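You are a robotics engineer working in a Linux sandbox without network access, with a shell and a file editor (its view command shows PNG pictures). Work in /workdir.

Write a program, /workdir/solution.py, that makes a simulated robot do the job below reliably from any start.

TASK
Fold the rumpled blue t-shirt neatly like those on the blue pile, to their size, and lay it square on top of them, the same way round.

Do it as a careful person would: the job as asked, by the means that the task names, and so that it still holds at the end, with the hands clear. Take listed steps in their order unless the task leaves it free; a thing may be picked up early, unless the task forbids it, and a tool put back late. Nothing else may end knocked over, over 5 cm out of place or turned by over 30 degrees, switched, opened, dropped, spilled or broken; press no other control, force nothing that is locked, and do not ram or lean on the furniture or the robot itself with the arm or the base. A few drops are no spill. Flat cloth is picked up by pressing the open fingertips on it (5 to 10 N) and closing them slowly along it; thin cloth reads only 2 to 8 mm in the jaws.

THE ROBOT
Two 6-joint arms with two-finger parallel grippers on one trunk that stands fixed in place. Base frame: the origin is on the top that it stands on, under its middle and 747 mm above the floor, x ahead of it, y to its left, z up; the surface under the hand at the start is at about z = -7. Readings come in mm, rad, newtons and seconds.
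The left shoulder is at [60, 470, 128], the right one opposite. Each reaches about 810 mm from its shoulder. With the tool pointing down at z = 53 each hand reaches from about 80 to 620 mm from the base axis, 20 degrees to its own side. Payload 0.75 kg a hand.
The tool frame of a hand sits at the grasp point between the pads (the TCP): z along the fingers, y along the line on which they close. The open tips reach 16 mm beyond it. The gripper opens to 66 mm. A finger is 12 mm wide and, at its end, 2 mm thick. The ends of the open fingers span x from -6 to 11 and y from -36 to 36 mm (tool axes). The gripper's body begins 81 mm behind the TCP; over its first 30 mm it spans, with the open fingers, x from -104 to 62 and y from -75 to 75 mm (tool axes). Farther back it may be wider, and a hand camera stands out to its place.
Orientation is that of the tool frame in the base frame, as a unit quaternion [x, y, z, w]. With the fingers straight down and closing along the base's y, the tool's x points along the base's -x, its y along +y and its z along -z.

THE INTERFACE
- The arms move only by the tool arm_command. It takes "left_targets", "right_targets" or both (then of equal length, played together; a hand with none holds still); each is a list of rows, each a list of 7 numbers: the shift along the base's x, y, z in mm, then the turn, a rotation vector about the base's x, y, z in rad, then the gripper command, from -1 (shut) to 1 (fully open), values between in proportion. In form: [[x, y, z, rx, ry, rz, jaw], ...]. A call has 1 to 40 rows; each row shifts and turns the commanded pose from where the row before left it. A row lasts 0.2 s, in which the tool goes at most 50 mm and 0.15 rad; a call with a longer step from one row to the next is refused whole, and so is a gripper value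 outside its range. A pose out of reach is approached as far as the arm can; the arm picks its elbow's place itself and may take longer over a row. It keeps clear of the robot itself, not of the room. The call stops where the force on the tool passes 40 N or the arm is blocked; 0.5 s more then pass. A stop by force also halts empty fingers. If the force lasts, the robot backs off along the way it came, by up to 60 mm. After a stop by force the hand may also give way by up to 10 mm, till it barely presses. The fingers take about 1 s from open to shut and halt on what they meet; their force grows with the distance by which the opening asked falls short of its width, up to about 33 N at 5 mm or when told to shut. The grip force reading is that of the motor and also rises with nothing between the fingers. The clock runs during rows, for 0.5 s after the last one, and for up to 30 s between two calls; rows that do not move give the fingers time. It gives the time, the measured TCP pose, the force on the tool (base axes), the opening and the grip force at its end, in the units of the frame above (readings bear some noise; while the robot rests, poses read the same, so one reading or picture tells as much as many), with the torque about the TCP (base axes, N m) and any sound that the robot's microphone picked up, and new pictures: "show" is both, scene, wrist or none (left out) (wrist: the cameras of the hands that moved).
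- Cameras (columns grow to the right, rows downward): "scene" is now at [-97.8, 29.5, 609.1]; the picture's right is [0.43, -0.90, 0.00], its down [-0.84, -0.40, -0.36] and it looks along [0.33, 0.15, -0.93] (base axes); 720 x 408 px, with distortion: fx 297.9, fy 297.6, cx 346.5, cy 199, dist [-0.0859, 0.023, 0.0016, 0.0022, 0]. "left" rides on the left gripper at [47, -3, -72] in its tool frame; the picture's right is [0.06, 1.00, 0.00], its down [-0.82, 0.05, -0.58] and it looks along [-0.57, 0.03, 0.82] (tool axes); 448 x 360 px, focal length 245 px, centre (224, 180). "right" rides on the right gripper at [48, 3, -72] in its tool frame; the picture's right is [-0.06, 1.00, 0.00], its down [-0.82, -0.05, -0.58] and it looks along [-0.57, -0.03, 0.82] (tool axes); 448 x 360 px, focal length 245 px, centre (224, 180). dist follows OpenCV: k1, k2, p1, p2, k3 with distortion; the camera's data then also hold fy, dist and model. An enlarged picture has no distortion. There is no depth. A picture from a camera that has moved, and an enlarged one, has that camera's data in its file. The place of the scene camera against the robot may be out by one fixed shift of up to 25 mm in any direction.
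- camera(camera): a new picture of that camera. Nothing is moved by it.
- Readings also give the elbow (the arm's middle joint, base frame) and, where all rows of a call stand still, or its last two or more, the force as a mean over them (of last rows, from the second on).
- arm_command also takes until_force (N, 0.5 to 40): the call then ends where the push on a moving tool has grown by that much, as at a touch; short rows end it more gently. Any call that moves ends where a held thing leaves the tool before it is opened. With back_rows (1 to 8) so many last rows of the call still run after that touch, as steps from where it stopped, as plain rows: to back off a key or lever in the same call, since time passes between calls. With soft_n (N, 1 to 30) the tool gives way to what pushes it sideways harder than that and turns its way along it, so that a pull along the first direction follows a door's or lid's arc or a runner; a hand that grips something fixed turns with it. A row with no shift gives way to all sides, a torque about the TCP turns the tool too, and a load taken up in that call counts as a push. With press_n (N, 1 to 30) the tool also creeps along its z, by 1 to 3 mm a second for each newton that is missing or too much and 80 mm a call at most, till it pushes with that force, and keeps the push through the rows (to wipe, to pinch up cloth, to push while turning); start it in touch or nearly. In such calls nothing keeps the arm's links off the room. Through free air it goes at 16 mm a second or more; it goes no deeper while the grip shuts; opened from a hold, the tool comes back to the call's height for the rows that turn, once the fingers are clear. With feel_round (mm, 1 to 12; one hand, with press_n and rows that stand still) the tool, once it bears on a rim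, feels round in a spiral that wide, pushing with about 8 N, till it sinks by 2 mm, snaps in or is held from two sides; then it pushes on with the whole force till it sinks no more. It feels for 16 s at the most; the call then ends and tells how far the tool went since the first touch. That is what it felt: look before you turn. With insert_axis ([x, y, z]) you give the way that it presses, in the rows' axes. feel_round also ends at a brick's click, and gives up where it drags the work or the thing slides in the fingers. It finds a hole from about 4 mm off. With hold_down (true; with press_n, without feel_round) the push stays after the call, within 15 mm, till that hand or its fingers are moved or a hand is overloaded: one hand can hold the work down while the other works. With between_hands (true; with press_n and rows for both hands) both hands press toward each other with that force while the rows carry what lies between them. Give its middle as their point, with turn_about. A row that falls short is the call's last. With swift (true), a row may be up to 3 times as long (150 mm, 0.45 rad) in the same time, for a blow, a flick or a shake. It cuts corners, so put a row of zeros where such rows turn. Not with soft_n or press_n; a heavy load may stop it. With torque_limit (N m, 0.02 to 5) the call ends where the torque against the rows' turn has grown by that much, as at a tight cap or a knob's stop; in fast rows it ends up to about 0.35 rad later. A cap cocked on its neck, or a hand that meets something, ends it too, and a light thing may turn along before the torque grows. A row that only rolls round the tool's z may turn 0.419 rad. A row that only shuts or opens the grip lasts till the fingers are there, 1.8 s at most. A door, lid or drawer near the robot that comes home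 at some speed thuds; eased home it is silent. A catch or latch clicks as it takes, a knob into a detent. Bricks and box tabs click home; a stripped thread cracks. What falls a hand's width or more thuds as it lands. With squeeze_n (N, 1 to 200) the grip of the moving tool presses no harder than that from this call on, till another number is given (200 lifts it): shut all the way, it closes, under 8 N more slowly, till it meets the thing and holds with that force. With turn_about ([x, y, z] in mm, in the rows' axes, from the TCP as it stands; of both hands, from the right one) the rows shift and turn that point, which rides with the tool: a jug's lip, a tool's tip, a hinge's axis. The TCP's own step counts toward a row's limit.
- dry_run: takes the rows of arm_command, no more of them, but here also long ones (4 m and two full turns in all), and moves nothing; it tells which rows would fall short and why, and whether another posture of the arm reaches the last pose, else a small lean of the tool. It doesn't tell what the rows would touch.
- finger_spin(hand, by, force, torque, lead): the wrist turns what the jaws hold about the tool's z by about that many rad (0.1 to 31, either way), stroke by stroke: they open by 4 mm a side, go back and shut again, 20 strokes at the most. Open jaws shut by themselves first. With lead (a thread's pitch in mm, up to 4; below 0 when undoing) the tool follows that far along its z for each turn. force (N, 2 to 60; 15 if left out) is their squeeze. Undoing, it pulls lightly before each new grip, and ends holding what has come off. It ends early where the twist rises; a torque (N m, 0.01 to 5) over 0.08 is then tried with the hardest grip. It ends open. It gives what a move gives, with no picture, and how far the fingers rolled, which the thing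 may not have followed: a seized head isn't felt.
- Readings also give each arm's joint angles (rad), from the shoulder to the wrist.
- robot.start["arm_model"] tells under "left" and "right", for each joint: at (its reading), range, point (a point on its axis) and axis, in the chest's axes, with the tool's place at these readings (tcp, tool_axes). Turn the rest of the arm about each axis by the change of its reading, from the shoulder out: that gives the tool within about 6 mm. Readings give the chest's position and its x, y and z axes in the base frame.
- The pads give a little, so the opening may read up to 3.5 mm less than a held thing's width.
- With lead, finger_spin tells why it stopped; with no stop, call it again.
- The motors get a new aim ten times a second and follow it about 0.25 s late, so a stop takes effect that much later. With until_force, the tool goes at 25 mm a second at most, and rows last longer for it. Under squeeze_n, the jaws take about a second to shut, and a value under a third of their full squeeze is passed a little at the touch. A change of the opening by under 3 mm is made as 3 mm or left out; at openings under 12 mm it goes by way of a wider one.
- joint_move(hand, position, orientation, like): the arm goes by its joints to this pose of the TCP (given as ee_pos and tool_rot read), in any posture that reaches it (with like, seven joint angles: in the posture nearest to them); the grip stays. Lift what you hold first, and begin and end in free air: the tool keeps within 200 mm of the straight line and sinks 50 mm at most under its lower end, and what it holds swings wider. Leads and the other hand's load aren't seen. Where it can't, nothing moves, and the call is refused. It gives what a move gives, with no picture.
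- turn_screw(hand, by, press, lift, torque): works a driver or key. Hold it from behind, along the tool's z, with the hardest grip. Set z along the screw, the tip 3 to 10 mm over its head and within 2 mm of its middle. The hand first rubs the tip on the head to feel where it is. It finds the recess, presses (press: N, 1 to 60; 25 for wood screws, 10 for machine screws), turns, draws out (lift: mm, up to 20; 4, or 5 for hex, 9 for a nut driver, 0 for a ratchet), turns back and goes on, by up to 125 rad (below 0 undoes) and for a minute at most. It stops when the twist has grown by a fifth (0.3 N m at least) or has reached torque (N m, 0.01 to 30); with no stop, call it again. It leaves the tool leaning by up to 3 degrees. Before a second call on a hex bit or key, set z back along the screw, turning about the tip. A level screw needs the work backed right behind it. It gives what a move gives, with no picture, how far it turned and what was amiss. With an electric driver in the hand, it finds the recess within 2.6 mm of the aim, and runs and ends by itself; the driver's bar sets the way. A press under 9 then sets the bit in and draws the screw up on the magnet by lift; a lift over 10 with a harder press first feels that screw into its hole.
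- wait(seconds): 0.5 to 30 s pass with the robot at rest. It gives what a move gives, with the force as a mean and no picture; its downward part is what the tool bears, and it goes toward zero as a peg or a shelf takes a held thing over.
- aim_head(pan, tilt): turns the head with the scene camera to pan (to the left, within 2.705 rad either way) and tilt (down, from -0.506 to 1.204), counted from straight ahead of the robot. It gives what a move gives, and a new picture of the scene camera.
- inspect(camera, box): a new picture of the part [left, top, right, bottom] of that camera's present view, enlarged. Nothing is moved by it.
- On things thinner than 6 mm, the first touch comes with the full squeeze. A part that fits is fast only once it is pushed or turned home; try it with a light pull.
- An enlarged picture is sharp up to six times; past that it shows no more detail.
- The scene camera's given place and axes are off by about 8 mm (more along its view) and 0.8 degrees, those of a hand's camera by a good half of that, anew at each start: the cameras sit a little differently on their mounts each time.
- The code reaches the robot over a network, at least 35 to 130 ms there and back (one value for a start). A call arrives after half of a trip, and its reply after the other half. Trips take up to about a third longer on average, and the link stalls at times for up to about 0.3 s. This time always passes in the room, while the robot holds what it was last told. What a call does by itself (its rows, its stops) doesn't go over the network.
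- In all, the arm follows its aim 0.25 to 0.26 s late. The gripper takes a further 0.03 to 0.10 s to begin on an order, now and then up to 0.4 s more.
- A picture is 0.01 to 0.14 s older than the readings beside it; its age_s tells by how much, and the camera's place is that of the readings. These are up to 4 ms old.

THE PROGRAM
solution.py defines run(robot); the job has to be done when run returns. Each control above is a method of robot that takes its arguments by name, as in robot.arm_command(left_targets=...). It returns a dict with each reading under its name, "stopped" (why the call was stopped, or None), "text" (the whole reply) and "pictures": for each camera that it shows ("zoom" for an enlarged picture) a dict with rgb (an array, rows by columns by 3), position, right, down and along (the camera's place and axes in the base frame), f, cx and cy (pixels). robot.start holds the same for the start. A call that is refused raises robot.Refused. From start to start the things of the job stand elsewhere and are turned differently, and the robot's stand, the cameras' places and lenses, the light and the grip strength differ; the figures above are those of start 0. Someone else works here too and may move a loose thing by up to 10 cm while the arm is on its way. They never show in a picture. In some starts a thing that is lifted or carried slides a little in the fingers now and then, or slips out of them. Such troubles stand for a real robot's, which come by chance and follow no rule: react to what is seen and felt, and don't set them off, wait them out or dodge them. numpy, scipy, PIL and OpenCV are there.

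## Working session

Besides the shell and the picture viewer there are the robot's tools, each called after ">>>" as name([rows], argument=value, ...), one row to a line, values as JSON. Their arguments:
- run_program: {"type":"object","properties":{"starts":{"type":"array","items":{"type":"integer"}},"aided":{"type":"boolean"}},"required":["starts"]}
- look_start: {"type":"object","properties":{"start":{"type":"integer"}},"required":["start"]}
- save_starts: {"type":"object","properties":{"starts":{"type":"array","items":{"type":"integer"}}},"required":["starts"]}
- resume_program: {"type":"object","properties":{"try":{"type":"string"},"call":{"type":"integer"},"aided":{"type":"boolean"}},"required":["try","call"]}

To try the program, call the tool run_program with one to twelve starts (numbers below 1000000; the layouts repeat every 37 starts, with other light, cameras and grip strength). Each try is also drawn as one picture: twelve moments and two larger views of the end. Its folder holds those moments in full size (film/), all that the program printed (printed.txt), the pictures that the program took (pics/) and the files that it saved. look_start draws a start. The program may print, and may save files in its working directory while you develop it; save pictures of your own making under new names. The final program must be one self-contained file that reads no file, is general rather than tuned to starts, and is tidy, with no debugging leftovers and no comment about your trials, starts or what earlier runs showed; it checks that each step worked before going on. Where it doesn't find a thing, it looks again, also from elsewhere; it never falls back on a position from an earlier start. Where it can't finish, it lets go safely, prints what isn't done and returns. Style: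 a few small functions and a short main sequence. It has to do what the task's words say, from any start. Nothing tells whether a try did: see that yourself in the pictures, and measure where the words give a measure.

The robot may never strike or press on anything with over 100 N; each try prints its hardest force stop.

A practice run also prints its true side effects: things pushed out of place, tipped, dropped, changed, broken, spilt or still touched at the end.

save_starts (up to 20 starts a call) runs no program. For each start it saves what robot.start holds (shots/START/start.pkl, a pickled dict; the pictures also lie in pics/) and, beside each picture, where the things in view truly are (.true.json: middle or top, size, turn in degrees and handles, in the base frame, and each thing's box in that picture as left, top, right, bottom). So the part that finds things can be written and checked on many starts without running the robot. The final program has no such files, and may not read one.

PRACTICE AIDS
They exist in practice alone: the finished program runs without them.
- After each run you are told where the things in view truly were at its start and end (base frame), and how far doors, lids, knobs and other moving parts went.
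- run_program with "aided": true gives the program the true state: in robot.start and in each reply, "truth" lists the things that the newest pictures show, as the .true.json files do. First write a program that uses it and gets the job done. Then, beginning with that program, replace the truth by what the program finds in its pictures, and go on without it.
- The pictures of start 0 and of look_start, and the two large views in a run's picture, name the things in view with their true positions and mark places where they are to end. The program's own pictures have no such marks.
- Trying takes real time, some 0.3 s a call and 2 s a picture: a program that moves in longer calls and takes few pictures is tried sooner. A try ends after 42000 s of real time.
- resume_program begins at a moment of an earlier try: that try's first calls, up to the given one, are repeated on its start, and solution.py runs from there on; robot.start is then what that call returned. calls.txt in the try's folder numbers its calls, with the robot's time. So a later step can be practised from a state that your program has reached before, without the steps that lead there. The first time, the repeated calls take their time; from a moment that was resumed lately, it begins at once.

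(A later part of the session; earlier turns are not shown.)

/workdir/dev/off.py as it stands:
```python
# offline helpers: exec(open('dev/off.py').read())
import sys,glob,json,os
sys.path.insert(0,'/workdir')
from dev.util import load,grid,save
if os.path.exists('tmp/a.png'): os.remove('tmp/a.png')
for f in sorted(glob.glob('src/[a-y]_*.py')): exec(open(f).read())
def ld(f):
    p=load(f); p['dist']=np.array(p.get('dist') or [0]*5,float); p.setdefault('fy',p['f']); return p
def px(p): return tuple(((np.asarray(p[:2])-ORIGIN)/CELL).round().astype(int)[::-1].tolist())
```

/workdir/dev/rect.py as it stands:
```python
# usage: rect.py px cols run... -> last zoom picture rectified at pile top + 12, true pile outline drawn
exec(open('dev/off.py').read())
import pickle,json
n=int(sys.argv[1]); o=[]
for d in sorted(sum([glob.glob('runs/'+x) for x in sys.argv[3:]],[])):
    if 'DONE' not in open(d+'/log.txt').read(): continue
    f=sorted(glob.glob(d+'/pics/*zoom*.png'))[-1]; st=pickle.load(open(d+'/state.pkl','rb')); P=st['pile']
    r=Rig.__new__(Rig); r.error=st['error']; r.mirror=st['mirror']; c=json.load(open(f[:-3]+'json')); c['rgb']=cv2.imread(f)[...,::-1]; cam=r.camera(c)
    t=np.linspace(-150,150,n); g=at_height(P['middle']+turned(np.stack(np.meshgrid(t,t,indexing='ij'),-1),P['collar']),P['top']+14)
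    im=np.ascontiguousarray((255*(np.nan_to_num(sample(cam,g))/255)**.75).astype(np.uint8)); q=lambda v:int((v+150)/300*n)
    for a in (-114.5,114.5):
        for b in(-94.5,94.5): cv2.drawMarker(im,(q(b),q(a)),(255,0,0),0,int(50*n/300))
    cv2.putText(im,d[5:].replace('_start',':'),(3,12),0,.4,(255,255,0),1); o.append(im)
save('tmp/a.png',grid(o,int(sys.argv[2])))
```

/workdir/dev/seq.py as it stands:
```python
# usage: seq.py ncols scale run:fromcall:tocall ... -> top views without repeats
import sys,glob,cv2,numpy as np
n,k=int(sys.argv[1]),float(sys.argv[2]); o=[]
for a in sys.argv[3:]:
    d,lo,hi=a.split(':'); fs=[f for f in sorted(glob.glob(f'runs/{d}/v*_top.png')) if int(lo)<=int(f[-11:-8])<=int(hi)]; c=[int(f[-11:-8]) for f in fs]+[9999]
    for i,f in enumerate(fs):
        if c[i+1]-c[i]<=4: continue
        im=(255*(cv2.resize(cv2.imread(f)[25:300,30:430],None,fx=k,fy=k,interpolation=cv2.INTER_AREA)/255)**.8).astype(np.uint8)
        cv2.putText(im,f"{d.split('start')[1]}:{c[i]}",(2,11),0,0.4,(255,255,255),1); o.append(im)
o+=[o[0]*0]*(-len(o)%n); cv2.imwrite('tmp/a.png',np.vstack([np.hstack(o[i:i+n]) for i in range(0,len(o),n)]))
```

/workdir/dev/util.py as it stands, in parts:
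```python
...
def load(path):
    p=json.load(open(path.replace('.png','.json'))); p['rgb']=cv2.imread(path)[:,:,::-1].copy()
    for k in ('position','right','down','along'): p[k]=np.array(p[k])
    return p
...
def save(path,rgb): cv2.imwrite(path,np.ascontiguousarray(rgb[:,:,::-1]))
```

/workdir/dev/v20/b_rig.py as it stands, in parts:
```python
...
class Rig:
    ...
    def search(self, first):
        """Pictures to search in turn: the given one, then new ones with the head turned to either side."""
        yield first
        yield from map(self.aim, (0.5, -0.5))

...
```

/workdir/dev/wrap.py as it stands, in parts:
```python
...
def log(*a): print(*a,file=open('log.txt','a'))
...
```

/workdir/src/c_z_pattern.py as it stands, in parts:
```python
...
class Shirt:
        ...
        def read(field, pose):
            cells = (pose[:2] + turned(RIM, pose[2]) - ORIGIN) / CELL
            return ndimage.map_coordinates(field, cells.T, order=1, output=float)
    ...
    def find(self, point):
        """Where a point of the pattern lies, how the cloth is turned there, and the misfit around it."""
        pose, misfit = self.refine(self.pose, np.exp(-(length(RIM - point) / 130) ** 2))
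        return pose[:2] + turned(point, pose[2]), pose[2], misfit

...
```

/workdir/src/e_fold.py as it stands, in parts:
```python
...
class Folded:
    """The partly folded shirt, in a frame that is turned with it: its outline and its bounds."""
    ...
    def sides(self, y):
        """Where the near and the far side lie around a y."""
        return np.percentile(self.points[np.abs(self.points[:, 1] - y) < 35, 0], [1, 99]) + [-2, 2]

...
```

```bash
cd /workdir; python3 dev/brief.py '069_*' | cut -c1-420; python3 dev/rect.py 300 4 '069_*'
```

```text
069:333 ME642 PM34 open_out.lay_out.move [ 1 5 0 -3] .96T PM42 open_out.pinch.shift [-1 -3 0 -1] .96T .97T .96 [170 426 0.89] [172 208 0.89] [[-20,26],[-21,16]]n16 [[-8,27],[-11,2]]n2 [[-10,4],[-16,-15]]n-1 [[-4,9],[-8,-1]]n10 [[-4,9],[-8,-2]]n10 [ 3 7 -6] emblem 0.96 [-1 3] out 0.0 c [-2,14] neck [105,10] mid/top 14.0 37.0 #167 t312 DONE;
069:334 E482 .98F .95T .97T .97 [167 423 0.92] [168 219 0.86] PM127 stack.let_go [-2 -6 0 5] [[3,-10],[0,9]]n9 [[3,-10],[1,7]]n10 [[7,1],[0,6]]n10 [[7,1],[0,6]]n10 [14 2 2] emblem 0.85 [7 4] out 656.0 c [3,8] neck [107,10] mid/top 14.0 43.0 #154 t308 SETBACK the folded shirt sticks out; [-6 -9 0] emblem 0.94 [-10 -10] out 0.0 c [3,8] neck [107,10] mid/top 14.0 43.0 #184 t352 SETBACK an arm did not get to its place; #
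069:335 E398 .97F .95T .97T .97 [165 420 0.9] PM97 fold_half.move [-1 -5 0 -1] [168 219 0.9] [[3,-1],[-1,-26]]n-11 [[10,4],[10,4]]n20 [[10,4],[10,4]]n20 [17 3 -4] emblem 1.01 [17 5] out 12.0 c [3,3] neck [117,20] mid/top 14.0 40.0 #145 t284 DONE;
069:336 E470 .96F PM41 open_out.lay_out.move [-2 -6 0 -3] .96T .96T .95 [165 422 0.89] [173 220 0.92] [[7,-11],[5,-7]]n15 [[13,-8],[12,3]]n34 [[11,2],[8,-3]]n33 [[11,2],[8,-3]]n33 [18 1 -4] emblem 0.87 [15 -0] out 4.0 c [5,20] neck [111,33] mid/top 13.0 38.0 #152 t295 DONE;
069:337 ME638 .89x .91x PM69 pinch.press.settle [-1 -7 0 -1] .97x .96F .97T .97T .97 [172 426 0.91] [189 229 0.87] [[1,23],[-6,-18]]n-8 [[2,25],[-5,-11]]n-5 [[-2,8],[-8,-15]]n-8 [[1,11],[-4,-4]]n2 [[0,5],[-7,-11]]n-1 [[1,9],[-5,-5]]n6 [ 8 7 -8] emblem 0.9 [2 1] out 0.0 c [-15,17] neck [94,6] mid/top 12.0 36.0 #240 t427 DONE;
069:338 E446 .97F .95T .97T .98 [175 425 0.92] [180 212 0.92] [[-4,-9],[-5,-22]]n-12 [[4,-5],[4,-7]]n-4 [[4,-5],[4,-7]]n-4 [11 -5 -2] emblem 0.92 [11 -6] out 0.0 c [-1,-8] neck [106,-4] mid/top 12.0 37.0 #146 t296 DONE;
069:339 E370 #17 t24 SETBACK the shirt slipped out of the fingers; .88x .97x .98x .97F .98T .98T .99 [190 429 0.86] [194 225 0.88] [[0,20],[-3,-3]]n-3 [[2,22],[-1,2]]n2 [[3,4],[-5,-5]]n-3 [[3,6],[-5,-5]]n-3 [10 5 2] emblem 0.9 [ 2 -2] out 0.0 c [-9,-3] neck [93,-3] mid/top 13.0 32.0 #245 t449 DONE;
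069:340 ME630 .79x .97F .96T .96 [177 419 0.92] [186 217 0.88] [[-4,-5],[-6,10]]n19 [[-4,-4],[-4,3]]n5 [[-4,-4],[-4,3]]n5 [ 3 -4 0] emblem 0.9 [3 0] out 0.0 c [-10,-4] neck [91,5] mid/top 13.0 41.0 #159 t302 DONE;
069:341 E422 .95F .95T .96T .96 [165 422 0.91] [170 209 0.91] [[-8,-26],[-7,-21]]n5 [[5,-22],[4,-1]]n19 [[5,-4],[2,2]]n21 [[5,-4],[2,3]]n21 [12 -3 2] emblem 0.89 [9 0] out 0.0 c [-4,5] neck [104,21] mid/top 13.0 32.0 #154 t295 DONE;
069:342 ME662 STOP#20 stopped in row 1 (left hand): .91x .95F .97T .98T .98 [180 428 0.9] PM108 press.touch.grip [-1 -3 0 0] [182 232 0.91] STOP#132 stopped in row 11 (left hand): #132 t272 SETBACK the shirt slipped out of the fingers; STOP#146 stopped in row 11 (left hand): STOP#147 stopped in row 3 (left hand): #147 t300 SETBACK an arm did not get to its place; #160 t322 SETBACK an arm did not get to its place; STO
069:351 E254 .75x #38 t73 SETBACK the shirt is not in sight; .94x #82 t158 SETBACK the shirt is not in sight; .9F #141 t258 SETBACK the fingers did not catch the cloth; .89x #175 t329 SETBACK the shirt is not in sight; .89x #199 t377 SETBACK the shirt is not in sight; .89x #223 t424 SETBACK the shirt is not in sight; .89x .84x #275 t519 SETBACK the shirt is not in sight;
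069:352 E334 .94F .95T .96T .96 [183 428 0.88] [192 216 0.87] [[-3,-48],[-10,-28]]n-10 [[5,-42],[0,-7]]n17 [[1,-18],[-4,1]]n19 [[5,-21],[-1,7]]n22 [[2,-4],[-3,12]]n25 [[2,-7],[-1,4]]n18 [ 9 -6 4] emblem 0.87 [ 6 -1] out 0.0 c [-11,0] neck [98,18] mid/top 12.0 29.0 #183 t335 DONE;
```

View /workdir/tmp/a.png

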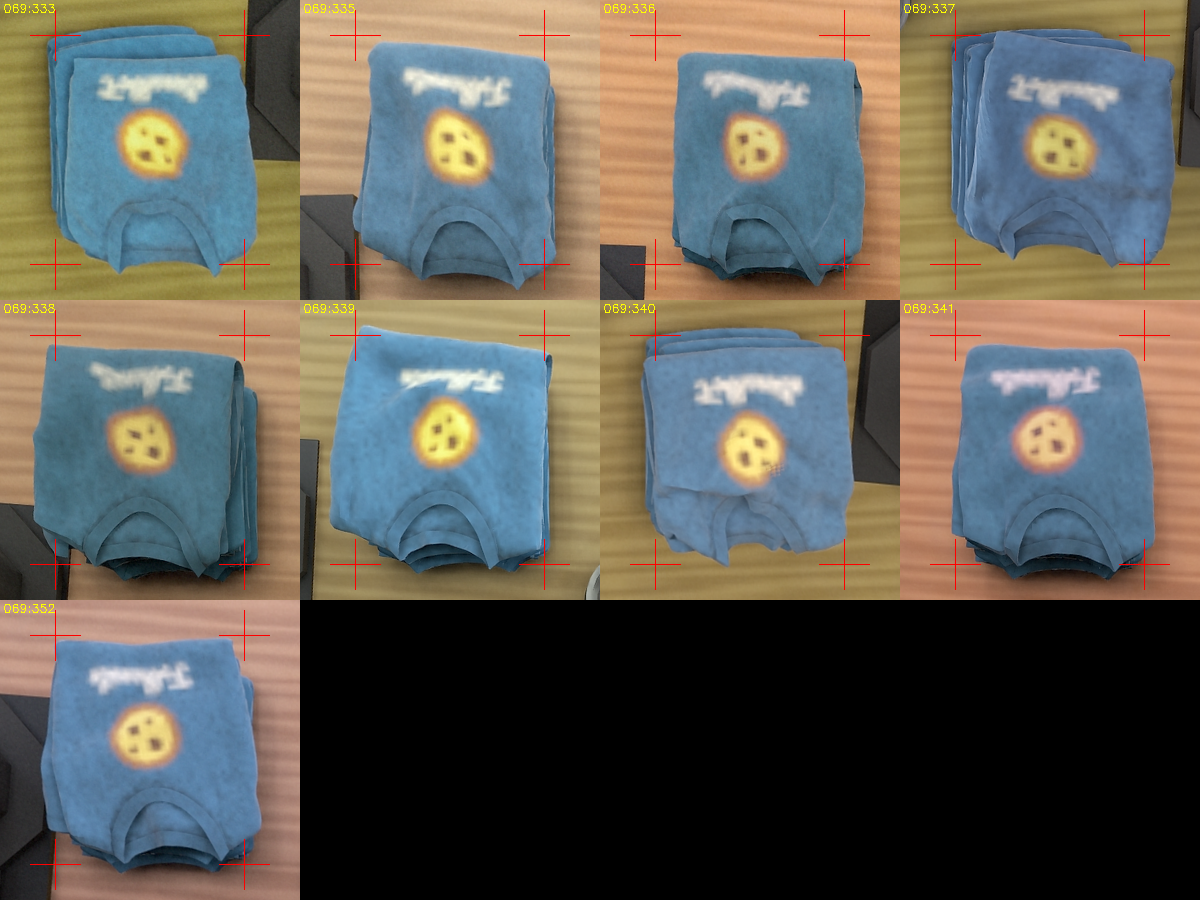

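```bash
cd /workdir && python3 dev/brief.py '069_start334' '069_start342' | cut -c380-1500; grep -n "STOP\|SETBACK" runs/069_start342/printed.txt | cut -c1-330 | head -12; sed -n '/== stack/,/SETBACK/p' runs/069_start342/printed.txt | cut -c1-220 | tail -12
```

```text
ETBACK an arm did not get to its place; #187 t355 SETBACK an arm did not get to its place; .78x .86x .97x #289 t553 SETBACK the shirt does not lie open;
BACK an arm did not get to its place; STOP#162 stopped in row 4 (left hand): STOP#164 stopped in row 4 (left hand): STOP#173 stopped in row 11 (left hand): STOP#174 stopped in row 3 (left hand): #174 t345 SETBACK an arm did not get to its place; #187 t367 SETBACK an arm did not get to its place; STOP#189 stopped in row 4 (left hand): #201 t390 SETBACK an arm did not get to its place; STOP#212 stopped in row 11 (left hand): STOP#213 stopped in row 3 (left hand): #213 t412 SETBACK an arm did not get to its place; #226 t433 SETBACK an arm did not get to its place; #240 t456 SETBACK an arm did not get to its place;
```

```bash
cd /workdir && python3 - <<'E'
from PIL import Image
im=Image.open('runs/069_start342/film.png'); print(im.size); im.resize((1300,int(1300*im.size[1]/im.size[0]))).save('tmp/b.png')
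E
```

```text
(1280, 1000)
```

View /workdir/tmp/b.png

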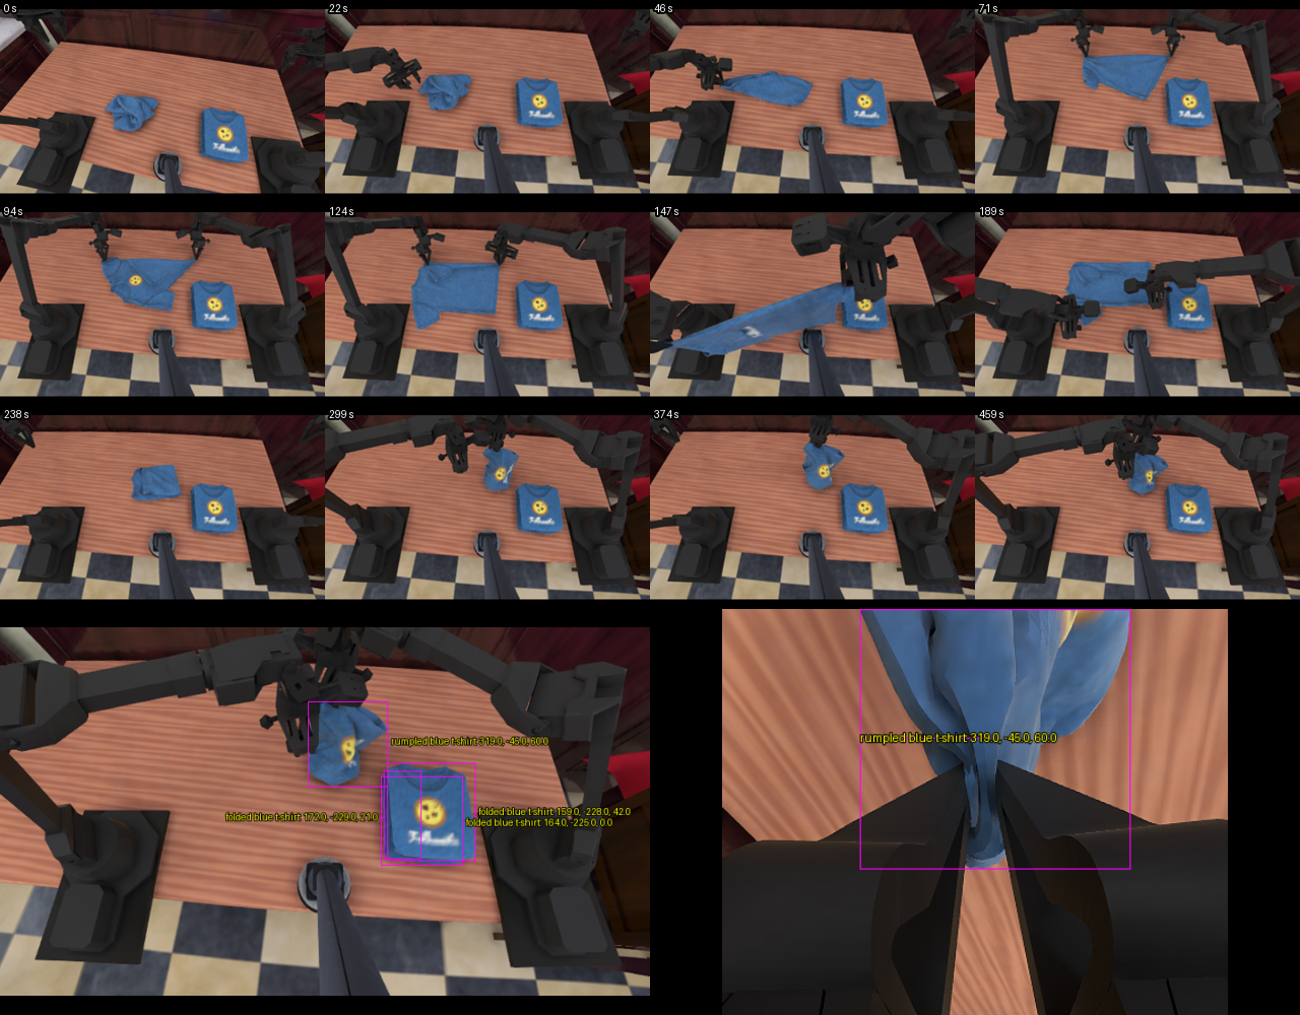

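```bash
cd /workdir && ls runs/069_start342; head -c 600 runs/069_start342/printed.txt; grep -n "^#1[2-7][0-9] " runs/069_start342/log.txt 2>/dev/null | cut -c1-260 | sed -n 8,48p
```

```text
calls.txt
film
film.png
log.txt
m013.npz
m014.npz
m028.npz
m038.npz
m039.npz
m042.npz
m051.npz
m063.npz
m074.npz
m086.npz
m090.npz
m099.npz
m104.npz
m120.npz
m142.npz
m144.npz
m145.npz
m154.npz
m156.npz
m157.npz
m169.npz
m171.npz
m172.npz
m181.npz
m183.npz
m184.npz
m195.npz
m197.npz
m198.npz
m208.npz
m210.npz
m211.npz
m220.npz
m222.npz
m223.npz
m233.npz
m235.npz
m236.npz
pics
printed.txt
solution.py
state.pkl
v013_top.png
v014_top.png
v028_top.png
v038_top.png
v039_top.png
v042_top.png
v051_top.png
v063_top.png
v074_top.png
v086_top.png
v090_top.png
v099_top.png
v104_top.png
v113_ws.png
v120_top.png
v142_top.png
v144_top.png
v145_top.png
v154_top.png
v156_top.png
v157_top.png
v169_top.png
v171_top.png
v172_top.png
v181_top.png
v183_top.png
v184_top.png
v195_top.png
v197_top.png
v198_top.png
v208_top.png
v210_top.png
v211_top.png
v220_top.png
v222_top.png
v223_top.png
v233_top.png
v235_top.png
v236_top.png
```

```bash
cd /workdir && grep -n "#12[6-9] \|#13[0-9] \|#14[0-9] \|#15[0-2] " runs/069_start342/log.txt | cut -c1-250 | head -40
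```

```text
126:lift.pinch.grip #126 t251.5 r2069  |l [228,-77,3] h-98 t23 F[2,7,8] g8.2 |r [362,-88,-6] h-143 t9 F[-6,-1,13] g8.6  T[[314,-96,2],[237,-68,-6],[340,-76,-5],[262,-63,-6],[264,-132,-8]]
127:lift.pinch.shift #127 t252.3 r2088  |l [224,-69,8] h-99 t20 F[2,1,-4] g7.8 |r [355,-97,3] h-143 t6 F[-4,0,-6] g8.2  T[[305,-97,11],[235,-60,-5],[334,-82,-2],[260,-60,-5],[252,-130,-8]]
128:stack.lift.move #128 t256.9 r2182  |l [232,76,268] h-176 t34 F[-7,6,-6] g7.4 |r [261,-37,252] h-177 t23 F[8,13,6] g7.8  T[[224,-9,277],[242,70,249],[240,-20,241],[246,45,244],[184,30,234]]
129:stack.turn_over.move #129 t263.4 r2314  |l [234,78,248] h2 t52 F[-1,3,-3] g7.4 |r [235,-43,259] h5 t47 F[-5,-1,-4] g7.0  T[[271,-13,249],[227,62,235],[231,-13,251],[221,40,238],[247,25,284]]
130:stack.lay.move #130 t266.6 r2383  |l [18,276,257] h3 t46 F[5,-4,-6] g7.4 |r [25,147,250] h3 t45 F[1,-9,-5] g7.4  T[[56,180,244],[15,257,250],[16,180,245],[8,234,247],[48,210,289]]
131:stack.lay.move #131 t268.3 r2423  |l [13,279,211] h5 t46 F[1,-5,3] g7.4 |r [24,146,205] h3 t45 F[0,11,4] g7.4  T[[54,180,199],[10,258,204],[14,180,201],[4,234,203],[47,214,245]]
132:stack.lay.move #132 t272.0 r2503 stopped in row 11 (left hand): the held thing left the tool; the commanded pose  |l [141,298,112] h3 t29 F[2,-2,2] g7.0 |r [148,156,122] h4 t45 F[0,-4,-2] g0.0  T[[175,272,57],[126,295,97],[116,212,68],[118,269,83
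134:pick_up.release.grip #133 t273.2 r2521  |r [148,155,122] h3 t45 F[-2,-5,-2] g26.1  T[[175,272,57],[126,295,97],[116,212,68],[118,269,83],[177,264,83]]
135:pick_up.release.move #134 t274.5 r2538  |r [150,125,209] h4 t28 F[-2,-16,-5] g26.1  T[[175,272,57],[126,295,97],[116,212,68],[118,269,83],[177,264,83]]
136:open_out.pick_up.move #135 t276.7 r2573  |l [171,200,417] h3 t18 F[-2,9,-11] g7.0  T[[188,231,315],[168,194,399],[181,160,302],[168,175,355],[231,205,360]]
137:trail.release.grip #136 t277.5 r2583  |r [151,124,209] h4 t28 F[-1,-15,-7] g26.1  T[[177,240,319],[167,194,400],[181,171,300],[168,179,354],[229,212,361]]
138:trail.release.move #137 t278.9 r2597  |r [144,111,280] h4 t40 F[1,18,8] g26.1  T[[178,239,319],[167,194,400],[181,169,300],[168,178,354],[229,211,361]]
139:trail.park.move #138 t283.4 r2637  |r [293,-479,266] h45 t3 F[-5,0,-4] g26.1  T[[178,238,318],[167,194,400],[181,168,300],[168,178,355],[229,211,361]]
140:pick_up.trail.move #139 t288.0 r2699  |l [172,-93,511] h-72 t82 F[-1,12,-9] g7.0  T[[208,-98,420],[175,-111,488],[191,-158,407],[167,-137,451],[224,-120,475]]
141:pick_up.trail.grip #140 t289.4 r2719  |l [172,-93,512] h-72 t83 F[0,11,-9] g7.0  T[[213,-95,422],[175,-112,490],[197,-154,408],[170,-136,450],[225,-119,477]]
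142:pick_up.trail.move #141 t292.2 r2760  |l [324,19,304] h-72 t28 F[-7,11,-10] g7.0  T[[385,38,207],[327,22,280],[335,8,182],[315,22,218],[363,-28,244]]
143:pick_up.trail.move #143 t296.1 r2816  |l [326,19,159] h-72 t3 F[-9,15,-7] g7.0  T[[367,22,49],[325,30,140],[296,19,47],[291,39,83],[354,-11,88]]
144:pinch.press.move #146 t299.2 r2862 stopped in row 11 (left hand): the force on the tool passed its limit at 49 N (t |r [273,-113,146] h81 t6 F[4,7,4] g40.2  T[[393,42,49],[347,50,140],[318,39,48],[314,60,79],[378,10,89]]
145:pinch.press.move #147 t300.4 r2878 stopped in row 3 (left hand): the force on the tool passed its limit at 54 N (th |r [284,-95,145] h80 t6 F[3,7,5] g40.2  T[[412,47,49],[365,65,139],[339,60,46],[334,81,77],[395,24,88]]
148:trail.release.grip #148 t301.4 r2891  |r [282,-96,145] h80 t6 F[5,7,6] g26.1  T[[412,52,48],[364,64,139],[338,60,46],[333,81,77],[394,24,88]]
149:trail.release.move #149 t302.8 r2911  |r [275,-94,243] h80 t1 F[-7,-10,-6] g26.1  T[[410,50,49],[359,60,139],[336,59,45],[331,79,76],[389,20,88]]
150:trail.park.move #150 t305.4 r2948  |r [304,-482,241] h45 t1 F[5,0,2] g26.1  T[[410,50,49],[359,60,139],[336,59,45],[331,79,76],[389,20,88]]
151:pick_up.trail.move #151 t308.7 r2990  |l [171,-98,514] h-72 t83 F[-1,8,-8] g7.0  T[[219,-122,420],[173,-118,493],[186,-169,415],[143,-149,403],[216,-137,475]]
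152:pick_up.trail.grip #152 t310.1 r3005  |l [170,-97,517] h-72 t83 F[0,9,-8] g7.0  T[[225,-119,424],[174,-118,496],[192,-163,416],[147,-139,400],[216,-136,478]]
```

```bash
cd /workdir && grep -n "#15[4-9] \|#1[6-9][0-9] \|SETBACK" runs/069_start334/log.txt | sed 's/ T\[\[.*//' | cut -c1-200 | sed -n 1,48p; python3 dev/seq.py 5 0.4 069_start334:150:290
```

```text
164:stack.park.move #154 t307.9 r3254  |l [296,481,231] h-45 t20 F[1,0,-6] g11.9 |r [297,-482,267] h45 t2 F[-5,0,-6] g12.5 
168:SETBACK the folded shirt sticks out
171:pinch.press.move #161 t316.2 r3262  |l [186,279,141] h-56 t22 F[0,2,3] g46.9 
172:pinch.press.settle #162 t317.6 r3266  |l [186,280,93] h-57 t21 F[-2,0,6] g46.9 
173:press.touch.grip #163 t319.2 r3282  |l [186,280,84] h-57 t21 F[-1,-1,6] g46.9 
174:press.touch.grip #164 t320.9 r3298  |l [186,280,75] h-57 t21 F[-1,0,7] g46.6 
175:press.touch.grip #165 t322.5 r3317  |l [187,279,72] h-57 t21 F[-3,0,8] g46.6 
176:press.touch.grip #166 t324.1 r3336  |l [187,279,71] h-57 t22 F[0,1,9] g46.6 
177:take_any.pinch.grip #167 t325.9 r3363  |l [187,279,70] h-57 t21 F[-2,4,10] g6.8 
178:take_any.pinch.shift #168 t326.8 r3374  |l [183,282,93] h-56 t19 F[3,-2,-7] g6.4 
179:pick_up.release.grip #169 t328.2 r3387  |r [297,-483,267] h45 t2 F[-1,1,-1] g26.4 
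180:pick_up.release.move #170 t329.6 r3399  |r [298,-483,360] h45 t0 F[-5,1,-8] g26.4 
181:open_out.pick_up.move #171 t331.9 r3419  |l [186,199,422] h-57 t17 F[-4,6,-12] g6.4 
182:trail.release.grip #172 t332.7 r3424  |r [298,-483,360] h45 t0 F[-6,0,-8] g26.4 
183:trail.release.move #173 t334.2 r3432  |r [304,-485,451] h45 t22 F[0,-1,-5] g26.4 
184:trail.park.move #174 t336.4 r3444  |r [299,-479,246] h46 t1 F[7,-1,5] g26.4 
185:pick_up.trail.move #175 t339.1 r3462  |l [172,-93,514] h-72 t83 F[-1,9,-8] g6.4 
186:pick_up.trail.grip #176 t340.5 r3474  |l [171,-94,516] h-72 t83 F[0,7,-5] g6.4 
187:pick_up.trail.move #177 t343.3 r3500  |l [288,56,302] h-72 t16 F[-7,12,-12] g6.2 
188:pick_up.trail.move #179 t347.2 r3535  |l [290,58,143] h-72 t2 F[9,-15,2] g6.2 
189:pinch.press.move #182 t350.7 r3565  |r [245,-25,112] h116 t4 F[-4,-12,-4] g40.5 
190:pinch.press.move #183 t351.5 r3572  |r [245,-25,110] h117 t4 F[-3,-11,-1] g40.5 
191:pinch.press.move #184 t352.3 r3578  |r [245,-25,110] h117 t4 F[-4,-9,-1] g40.5 
192:SETBACK an arm did not get to its place
193:trail.release.grip #185 t353.4 r3587  |r [244,-24,111] h117 t4 F[-5,-11,-3] g26.4 
194:trail.release.move #186 t354.2 r3593  |r [244,-24,111] h117 t4 F[-4,-11,-3] g26.4 
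196:trail.release.move #187 t355.0 r3599  |r [244,-24,111] h117 t4 F[-4,-11,-3] g26.4 
198:SETBACK an arm did not get to its place
199:trail.release.grip #188 t355.9 r3605  |r [244,-24,111] h117 t4 F[-4,-11,-3] g26.4 
200:trail.release.move #189 t357.3 r3615  |r [236,-26,163] h118 t3 F[-10,-19,-25] g26.4 
201:trail.park.move #190 t360.5 r3638  |r [307,-475,263] h44 t2 F[-4,0,-7] g26.4 
202:pick_up.trail.move #191 t363.8 r3661  |l [171,-91,511] h-72 t82 F[0,11,-9] g6.2 
203:pick_up.trail.grip #192 t365.2 r3671  |l [171,-92,512] h-72 t82 F[-1,12,-9] g6.2 
204:pick_up.trail.move #193 t368.1 r3692  |l [285,57,306] h-72 t16 F[-6,13,-11] g6.2 
205:pick_up.trail.move #195 t371.9 r3720  |l [292,57,145] h-72 t2 F[7,-15,2] g6.2 
206:pinch.press.move #198 t376.4 r3754  |r [238,-24,46] h153 t3 F[2,1,3] g40.5 
207:pinch.press.settle #199 t377.6 r3764  |r [238,-23,7] h153 t3 F[2,2,4] g40.5 
291:SETBACK the shirt does not lie open
```

View /workdir/tmp/a.png

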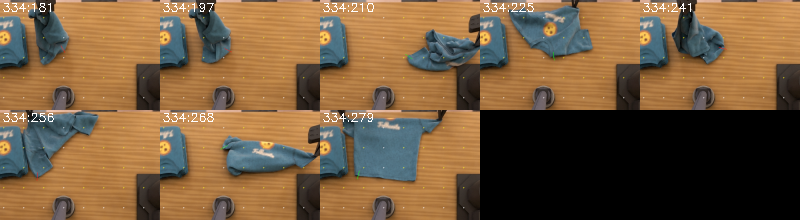

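View /workdir/runs/069_start351/film.png

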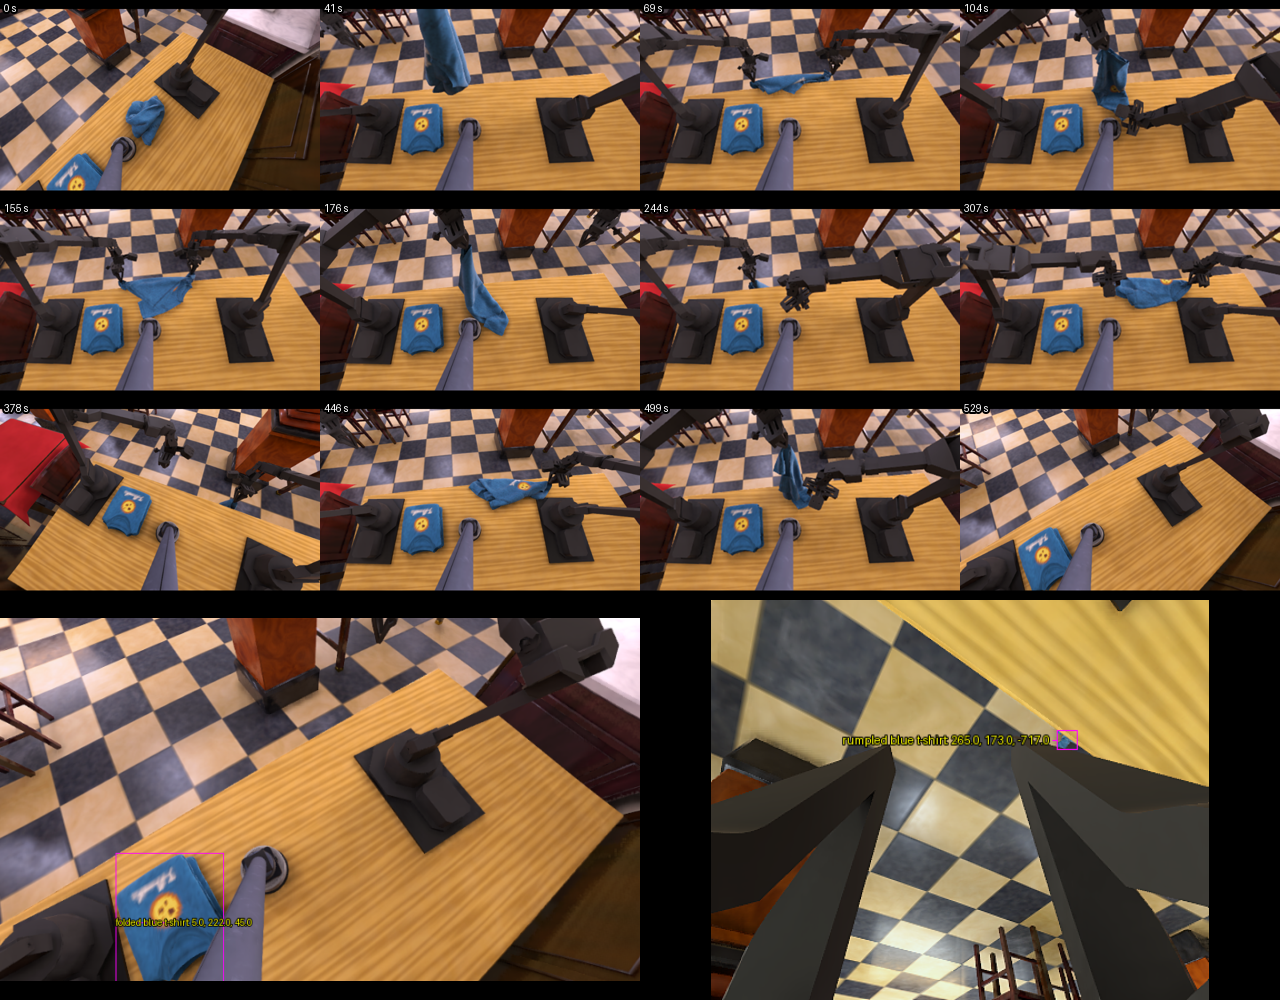

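```bash
cd /workdir; grep -n "#3[4-9] \|#27[2-9] \|#28[0-9] " runs/069_start351/log.txt | cut -c1-230
```

```text
31:open_out.change_hold.shift #36 t70.8 r506  |l [266,167,8] h-83 t31 F[-7,7,0] g3.0  T[[260,-41,-43],[248,198,-14],[262,179,8],[292,-217,-5],[271,-49,-108]]
32:change_hold.release.grip #37 t71.9 r517  |r [315,-252,5] h96 t30 F[-4,-2,3] g26.2  T[[173,412,-152],[236,193,1],[262,178,8],[214,451,-373],[171,277,-209]]
33:change_hold.release.move #38 t73.3 r528  |r [340,-252,84] h96 t1 F[8,6,0] g26.2  T[[291,221,-302],[245,199,-11],[262,178,8],[283,192,-478],[186,199,-240]]
245:open_out.change_hold.shift #273 t516.6 r4016  |l [264,168,9] h-84 t31 F[-8,4,1] g2.3  T[[239,212,-22],[119,-1,-5],[255,-242,18],[139,58,4],[232,-174,-5]]
246:change_hold.release.grip #274 t517.9 r4025  |r [319,-283,3] h95 t30 F[-6,-2,2] g26.0  T[[247,108,-30],[169,275,-271],[243,528,-249],[273,272,-203],[197,359,-261]]
247:change_hold.release.move #275 t519.3 r4032  |r [344,-282,84] h95 t2 F[8,4,-1] g26.0  T[[245,116,-44],[278,206,-317],[255,154,-459],[309,109,-229],[212,158,-341]]
249:clear.release.grip #279 t524.5 r4057  |l [263,168,8] h-84 t31 F[-1,-1,-1] g40.2 |r [344,-282,84] h95 t2 F[9,6,-1] g39.8  T[[159,172,-745],[231,294,-745],[311,126,-746],[388,200,-745],[240,92,-744]]
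250:clear.release.move #280 t526.0 r4062  |l [288,170,87] h-84 t2 F[6,-7,-1] g40.2 |r [345,-281,174] h95 t0 F[1,0,-4] g39.8  T[[159,172,-745],[231,294,-745],[311,126,-746],[388,200,-745],[240,92,-743]]
251:clear.park.move #281 t528.7 r4064  |l [301,475,242] h-46 t1 F[1,-1,-7] g40.2 |r [302,-479,245] h46 t1 F[3,1,-5] g39.8  T[[159,172,-745],[231,294,-745],[311,126,-746],[388,200,-745],[240,92,-743]]
```

```bash
cd /workdir && cat dev/off.py | head -30; cat dev/brief.py | head -40; sed -n '/== fold_side/,$p' runs/069_start336/log.txt | grep -v "^[a-z_.]* #" | cut -c1-260
```

```text
# offline helpers: exec(open('dev/off.py').read())
import sys,glob,json,os
sys.path.insert(0,'/workdir')
from dev.util import load,grid,save
if os.path.exists('tmp/a.png'): os.remove('tmp/a.png')
for f in sorted(glob.glob('src/[a-y]_*.py')): exec(open(f).read())
def ld(f):
    p=load(f); p['dist']=np.array(p.get('dist') or [0]*5,float); p.setdefault('fy',p['f']); return p
def px(p): return tuple(((np.asarray(p[:2])-ORIGIN)/CELL).round().astype(int)[::-1].tolist())
# usage: brief.py run... -> one compact line per try
import re,sys,glob
for d in sorted(sum([glob.glob('runs/'+x) for x in sys.argv[1:]],[])):
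    o=[];last='';n=0;t=0;T=''
    for l in open(d+'/log.txt'):
        m=re.search(r'#(\d+) t([\d.]+) r\d+ ([^|]*)\|',l)
        if m:
            n,t=m[1],round(float(m[2]))
            if m[3].strip(): o.append(f'STOP#{n} {m[3][:30]}')
        elif l.startswith('survey '): m=re.match(r'survey (\S+) \[\s*(\S+)',l); o.append(('M' if m[1][0]=='-' else '')+f'E{float(m[2]):.0f}')
        elif l.startswith('shirt'): o.append(re.match(r'shirt (\S+)',l)[1].lstrip('0'))
        elif l.startswith('HOLD'): o[-1]+='x' if 'None' in l else 'T' if 'left' in l else 'F'
        elif l.startswith('FOLDED'): last=l.split('size')[1].strip()
        elif l.startswith(('== fold_half','== stack')): o.append(f'[{last}]'); last=''
        elif l.startswith('OFFSET'): last=re.sub(r'\.(?=[ \]])','',l[7:].strip())
        elif l.startswith('TOP'): o.append(l[4:l.find(']]')+2].replace(' ','')+'n'+re.search(r'neck \[-?\d+,(-?\d+)',T)[1])
        elif l.startswith('TRUEP c'): T=re.sub(r'corners.*neck','neck',l[6:].strip()).replace(', ',',').split(' open')[0]
        elif l.startswith(('SETBACK','DONE','FAILED')): o.append(f'{last} {T} #{n} t{t} {l.strip()};'); last=T=''
        elif l.startswith('PILE'): o.append('PM'+re.sub(r'\.(?=[ \]])','',l[10:].strip()))
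    print(d[5:].replace('_start',':'),re.sub(' +',' ',' '.join(o)))
== fold_side
FOLDED turn 0.0 near,far,right,left [ 120.  410. -370.   56.] size 290 426 0.8
FOLDED turn 2.0 near,far,right,left [ 226.  392. -376.   47.] size 166 423 0.79
FOLDED turn 2.5 near,far,right,left [ 227.  392. -378.   44.] size 165 422 0.89
== fold_half
SIGHT [0. 9.] err [-1. -2.]
FOLDED turn -2.9 near,far,right,left [ 215.  388. -126.   94.] size 173 220 0.92
== stack
OFFSET [-26. -23. -16.] emblem 0.61 [-35. -15.] out 4.0
TRUEP c [-31, 3] corners [[56, -67], [57, 80], [-106, 91], [-110, -91]] neck [57, -1] mid/top 20.0 54.0 open 0.22
OFFSET [-14. -19. -18.] emblem 0.62 [-23. -14.] out 4.0
TRUEP c [-18, 4] corners [[69, -68], [71, 81], [-90, 95], [-100, -87]] neck [71, -2] mid/top 20.0 55.0 open 0.22
OFFSET [  0. -19. -18.] emblem 0.62 [ -8. -13.] out 4.0
TRUEP c [-3, 6] corners [[83, -67], [86, 82], [-75, 96], [-86, -84]] neck [86, 0] mid/top 20.0 56.0 open 0.22
OFFSET [ 14. -11.  -4.] emblem 0.91 [12. -7.] out 0.0
TRUEP c [4, 14] corners [[98, -69], [97, 96], [-80, 95], [-80, -83]] neck [102, 15] mid/top 15.0 44.0 open 0.25
TOP [[7, -11], [5, -7]] []
OFFSET [20. -7. -4.] emblem 0.95 [19.  1.] out 16.0
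TRUEP c [6, 19] corners [[-75, -82], [103, -62], [102, 109], [-82, 96]] neck [111, 34] mid/top 15.0 43.0 open 0.26
TOP [[13, -8], [12, 3]] []
OFFSET [18.  1. -4.] emblem 0.87 [15. -1.] out 4.0
TRUEP c [5, 20] corners [[-82, -77], [101, -66], [96, 109], [-89, 90]] neck [111, 33] mid/top 13.0 38.0 open 0.27
TOP [[11, 2], [8, -3]] []
OFFSET [18.  1. -4.] emblem 0.87 [15. -0.] out 4.0
TRUEP c [5, 20] corners [[-82, -77], [101, -66], [96, 109], [-89, 90]] neck [111, 33] mid/top 13.0 38.0 open 0.27
TOP [[11, 2], [8, -3]] []
DONE
```

```bash
cd /workdir && grep -n "TRUEP" dev/*.py | cut -c1-420 | head -3; cat > dev/lat.py <<'E'
# lateral offset of the packet against its print vs. fold geometry
exec(open('dev/off.py').read())
import re
rows=[]
for d in sorted(sum([glob.glob('runs/'+x) for x in sys.argv[1:]],[])):
    n=0; fs=None; W=None; T=None; ph=''; first=None
    for l in open(d+'/log.txt'):
        m=re.search(r'#(\d+) t',l)
        if m: n=int(m[1])
        if l.startswith('== '): ph=l[3:].strip(); k=0
        if l.startswith('FOLDED'):
            if ph=='fold_side' and k==0: fs=n
            if ph=='fold_side': W=n
            k+=1
        if l.startswith('TRUEP c'): T=l
        if l.startswith('TOP'): top=np.array(eval(l[4:l.find(']]')+2])); TT=T
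        if l.startswith(('DONE','SETBACK the folded')):
            def fol(n):
                f=[x for x in sorted(glob.glob(d+'/m*.npz')) if int(x[-7:-4])>=n][0]; z=np.load(f); mask=z['mask'] if 'mask' in z else z[z.files[-1]]
                global shirt_view
                shirt_view=lambda r,t:(None,mask); return Folded(None,0)
            a,b=fol(fs),fol(W)
            f1=np.ptp(a.sides(a.left-45))-153; f2=np.ptp(a.sides(a.left-150))-158; f3=a.far-a.near-250
            w=[np.ptp(b.sides(y)) for y in (b.left-45,b.left-210,b.right+100)]
            c=eval(re.search(r'c (\[.*?\])',TT)[1]); co=np.array(eval(re.search(r'corners (\[\[.*?\]\])',TT)[1])); co=co[np.argsort(co[:,0])]
            r=[f1,f2,f3,*w,c[1]-top[:,1].mean(),co[:2,1].mean()-top[0,1],co[2:,1].mean()-top[1,1],np.ptp(co[:2,1]),np.ptp(co[2:,1]),co[:2,0].mean(),co[2:,0].mean(),co[:2,0].mean()-top[0,0],co[2:,0].mean()-top[1,0]]
            rows.append(r); print(d[5:],np.int32(np.round(r)))
            break
r=np.array(rows); print('mean',r.mean(0).round(1)); print('sd',r.std(0).round(1))
for j in (6,7,8): print(np.corrcoef(r.T)[j,:6].round(2), np.corrcoef(r[:,j],r[:,1]-r[:,4]/2)[0,1].round(2))
E
python3 dev/lat.py '067_*' '068_*' '069_*'
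```

```text
dev/brief.py:17:        elif l.startswith('TRUEP c'): T=re.sub(r'corners.*neck','neck',l[6:].strip()).replace(', ',',').split(' open')[0]
dev/cmp.py:5:    if 'TRUEP' not in T: continue
dev/cmp.py:6:    o=re.findall(r'OFFSET (.*) out',T)[-1]; t=re.findall(r'TRUEP (.*) mid/top (.*) open',T)[-1]; s=re.search(r'survey (\S+) .*pile (.*) table',T)
067_start254 [104  99  43 160 166 172  16  10  14 172 164 -98  91 -97  92]
067_start259 [  93   88   60  166  166  174    9    8  -14  175  155 -104   80  -96
   90]
067_start268 [  83   72   30  163  173  181   23   24   30  189  187 -100   82  -96
   93]
067_start274 [ 103   97   66  160  170  180    4    4   -4  176  170 -112   82 -112
   82]
067_start276 [  91   89   53  157  163  165   10    3   10  168  163  -98   96 -101
   94]
067_start280 [ 92  89  59 155 159 159   2   6   4 161 156 -84 110 -90 102]
067_start281 [105  88  60 158 157 167  10   6   4 168 157 -86 100 -89 101]
067_start284 [107  99  58 150 160 171  -5   0  -2 163 178 -88 102 -96  93]
067_start287 [ 94  92  64 151 164 171   1  -4   4 173 170 -90  92 -90  90]
067_start290 [108 103  71 164 164 166   4 -11  17 172 162 -78 101 -80 100]
067_start293 [ 92  90  66 170 174 188   7   0   5 180 188 -94  91 -94  95]
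068_start297 [ 97  92  68 160 172 176   0   2  -1 165 162 -95 112 -99 111]
068_start299 [ 104   89   65  156  165  170    7    4   10  162  163  -92  110 -100
  100]
068_start300 [  91   76   42  157  173  181   10   30   -1  172  186 -101   89  -99
   92]
068_start302 [ 109  103   67  175  179  199    2   12   -4  195  190  -96  100 -106
   94]
068_start303 [  91   88   64  170  186  190  -10  -12  -16  187  197 -107   84 -101
   91]
068_start306 [  83   82   66  164  172  182   -2    0   -1  175  182  -96  106 -108
   98]
068_start308 [  98   90   36  170  178  182   -6    2   -6  179  160 -110   94 -110
   96]
068_start320 [ 101   94   66  165  170  176   -6   -4  -18  172  141 -106   94 -110
   90]
068_start331 [  99   98   56  164  181  190   10    4    4  185  174 -112   93 -114
   97]
068_start332 [ 108  110   59  164  170  184    6   -2   12  181  173 -106   99 -112
   95]
069_start333 [ 95  83  55 156 164 175  10   4   6 159 153 -96  97 -92 105]
069_start334 [ 87  82  54 154 166 169   4   1   6 174 151 -90 100 -98 100]
069_start335 [ 103   92   56  158  161  168   -1    0    0  169  177  -90  106 -100
   96]
069_start336 [103  96  40 160 161 169  20   4  24 167 175 -86  98 -96  90]
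069_start337 [  87   80   52  160  172  176   15   24  -13  172  140 -102   95 -103
  100]
069_start338 [109  98  64 173 176 170  -2   4 -12 183 179 -88 102 -92  98]
069_start339 [  93   94   72  165  180  194   -4    6   -8  184  208 -104   88 -106
   93]
069_start340 [  87   82   57  164  180  178   -4   -1    2  186  165 -102   88  -98
   92]
069_start341 [  93   85   40  153  164  168    6    2    2  159  198  -98   88 -102
   86]
069_start352 [  88   88   38  168  178  180    2    1   -5  174  204 -102   80 -104
   80]
mean [ 96.7  90.7  56.4 161.7 169.8 176.5   4.6   4.2   1.6 174.1 171.9 -97.2
  95.2 -99.8  94.7]
sd [ 7.8  8.1 11.   6.2  7.3  9.1  7.8  8.7 10.8  9.  17.1  8.4  8.7  7.6
  6.1]
[-0.09 -0.22 -0.48 -0.24 -0.34 -0.19] -0.06
[-0.26 -0.48 -0.47 -0.1   0.02  0.12] -0.44
[ 0.06 -0.   -0.37 -0.33 -0.42 -0.29] 0.16
```

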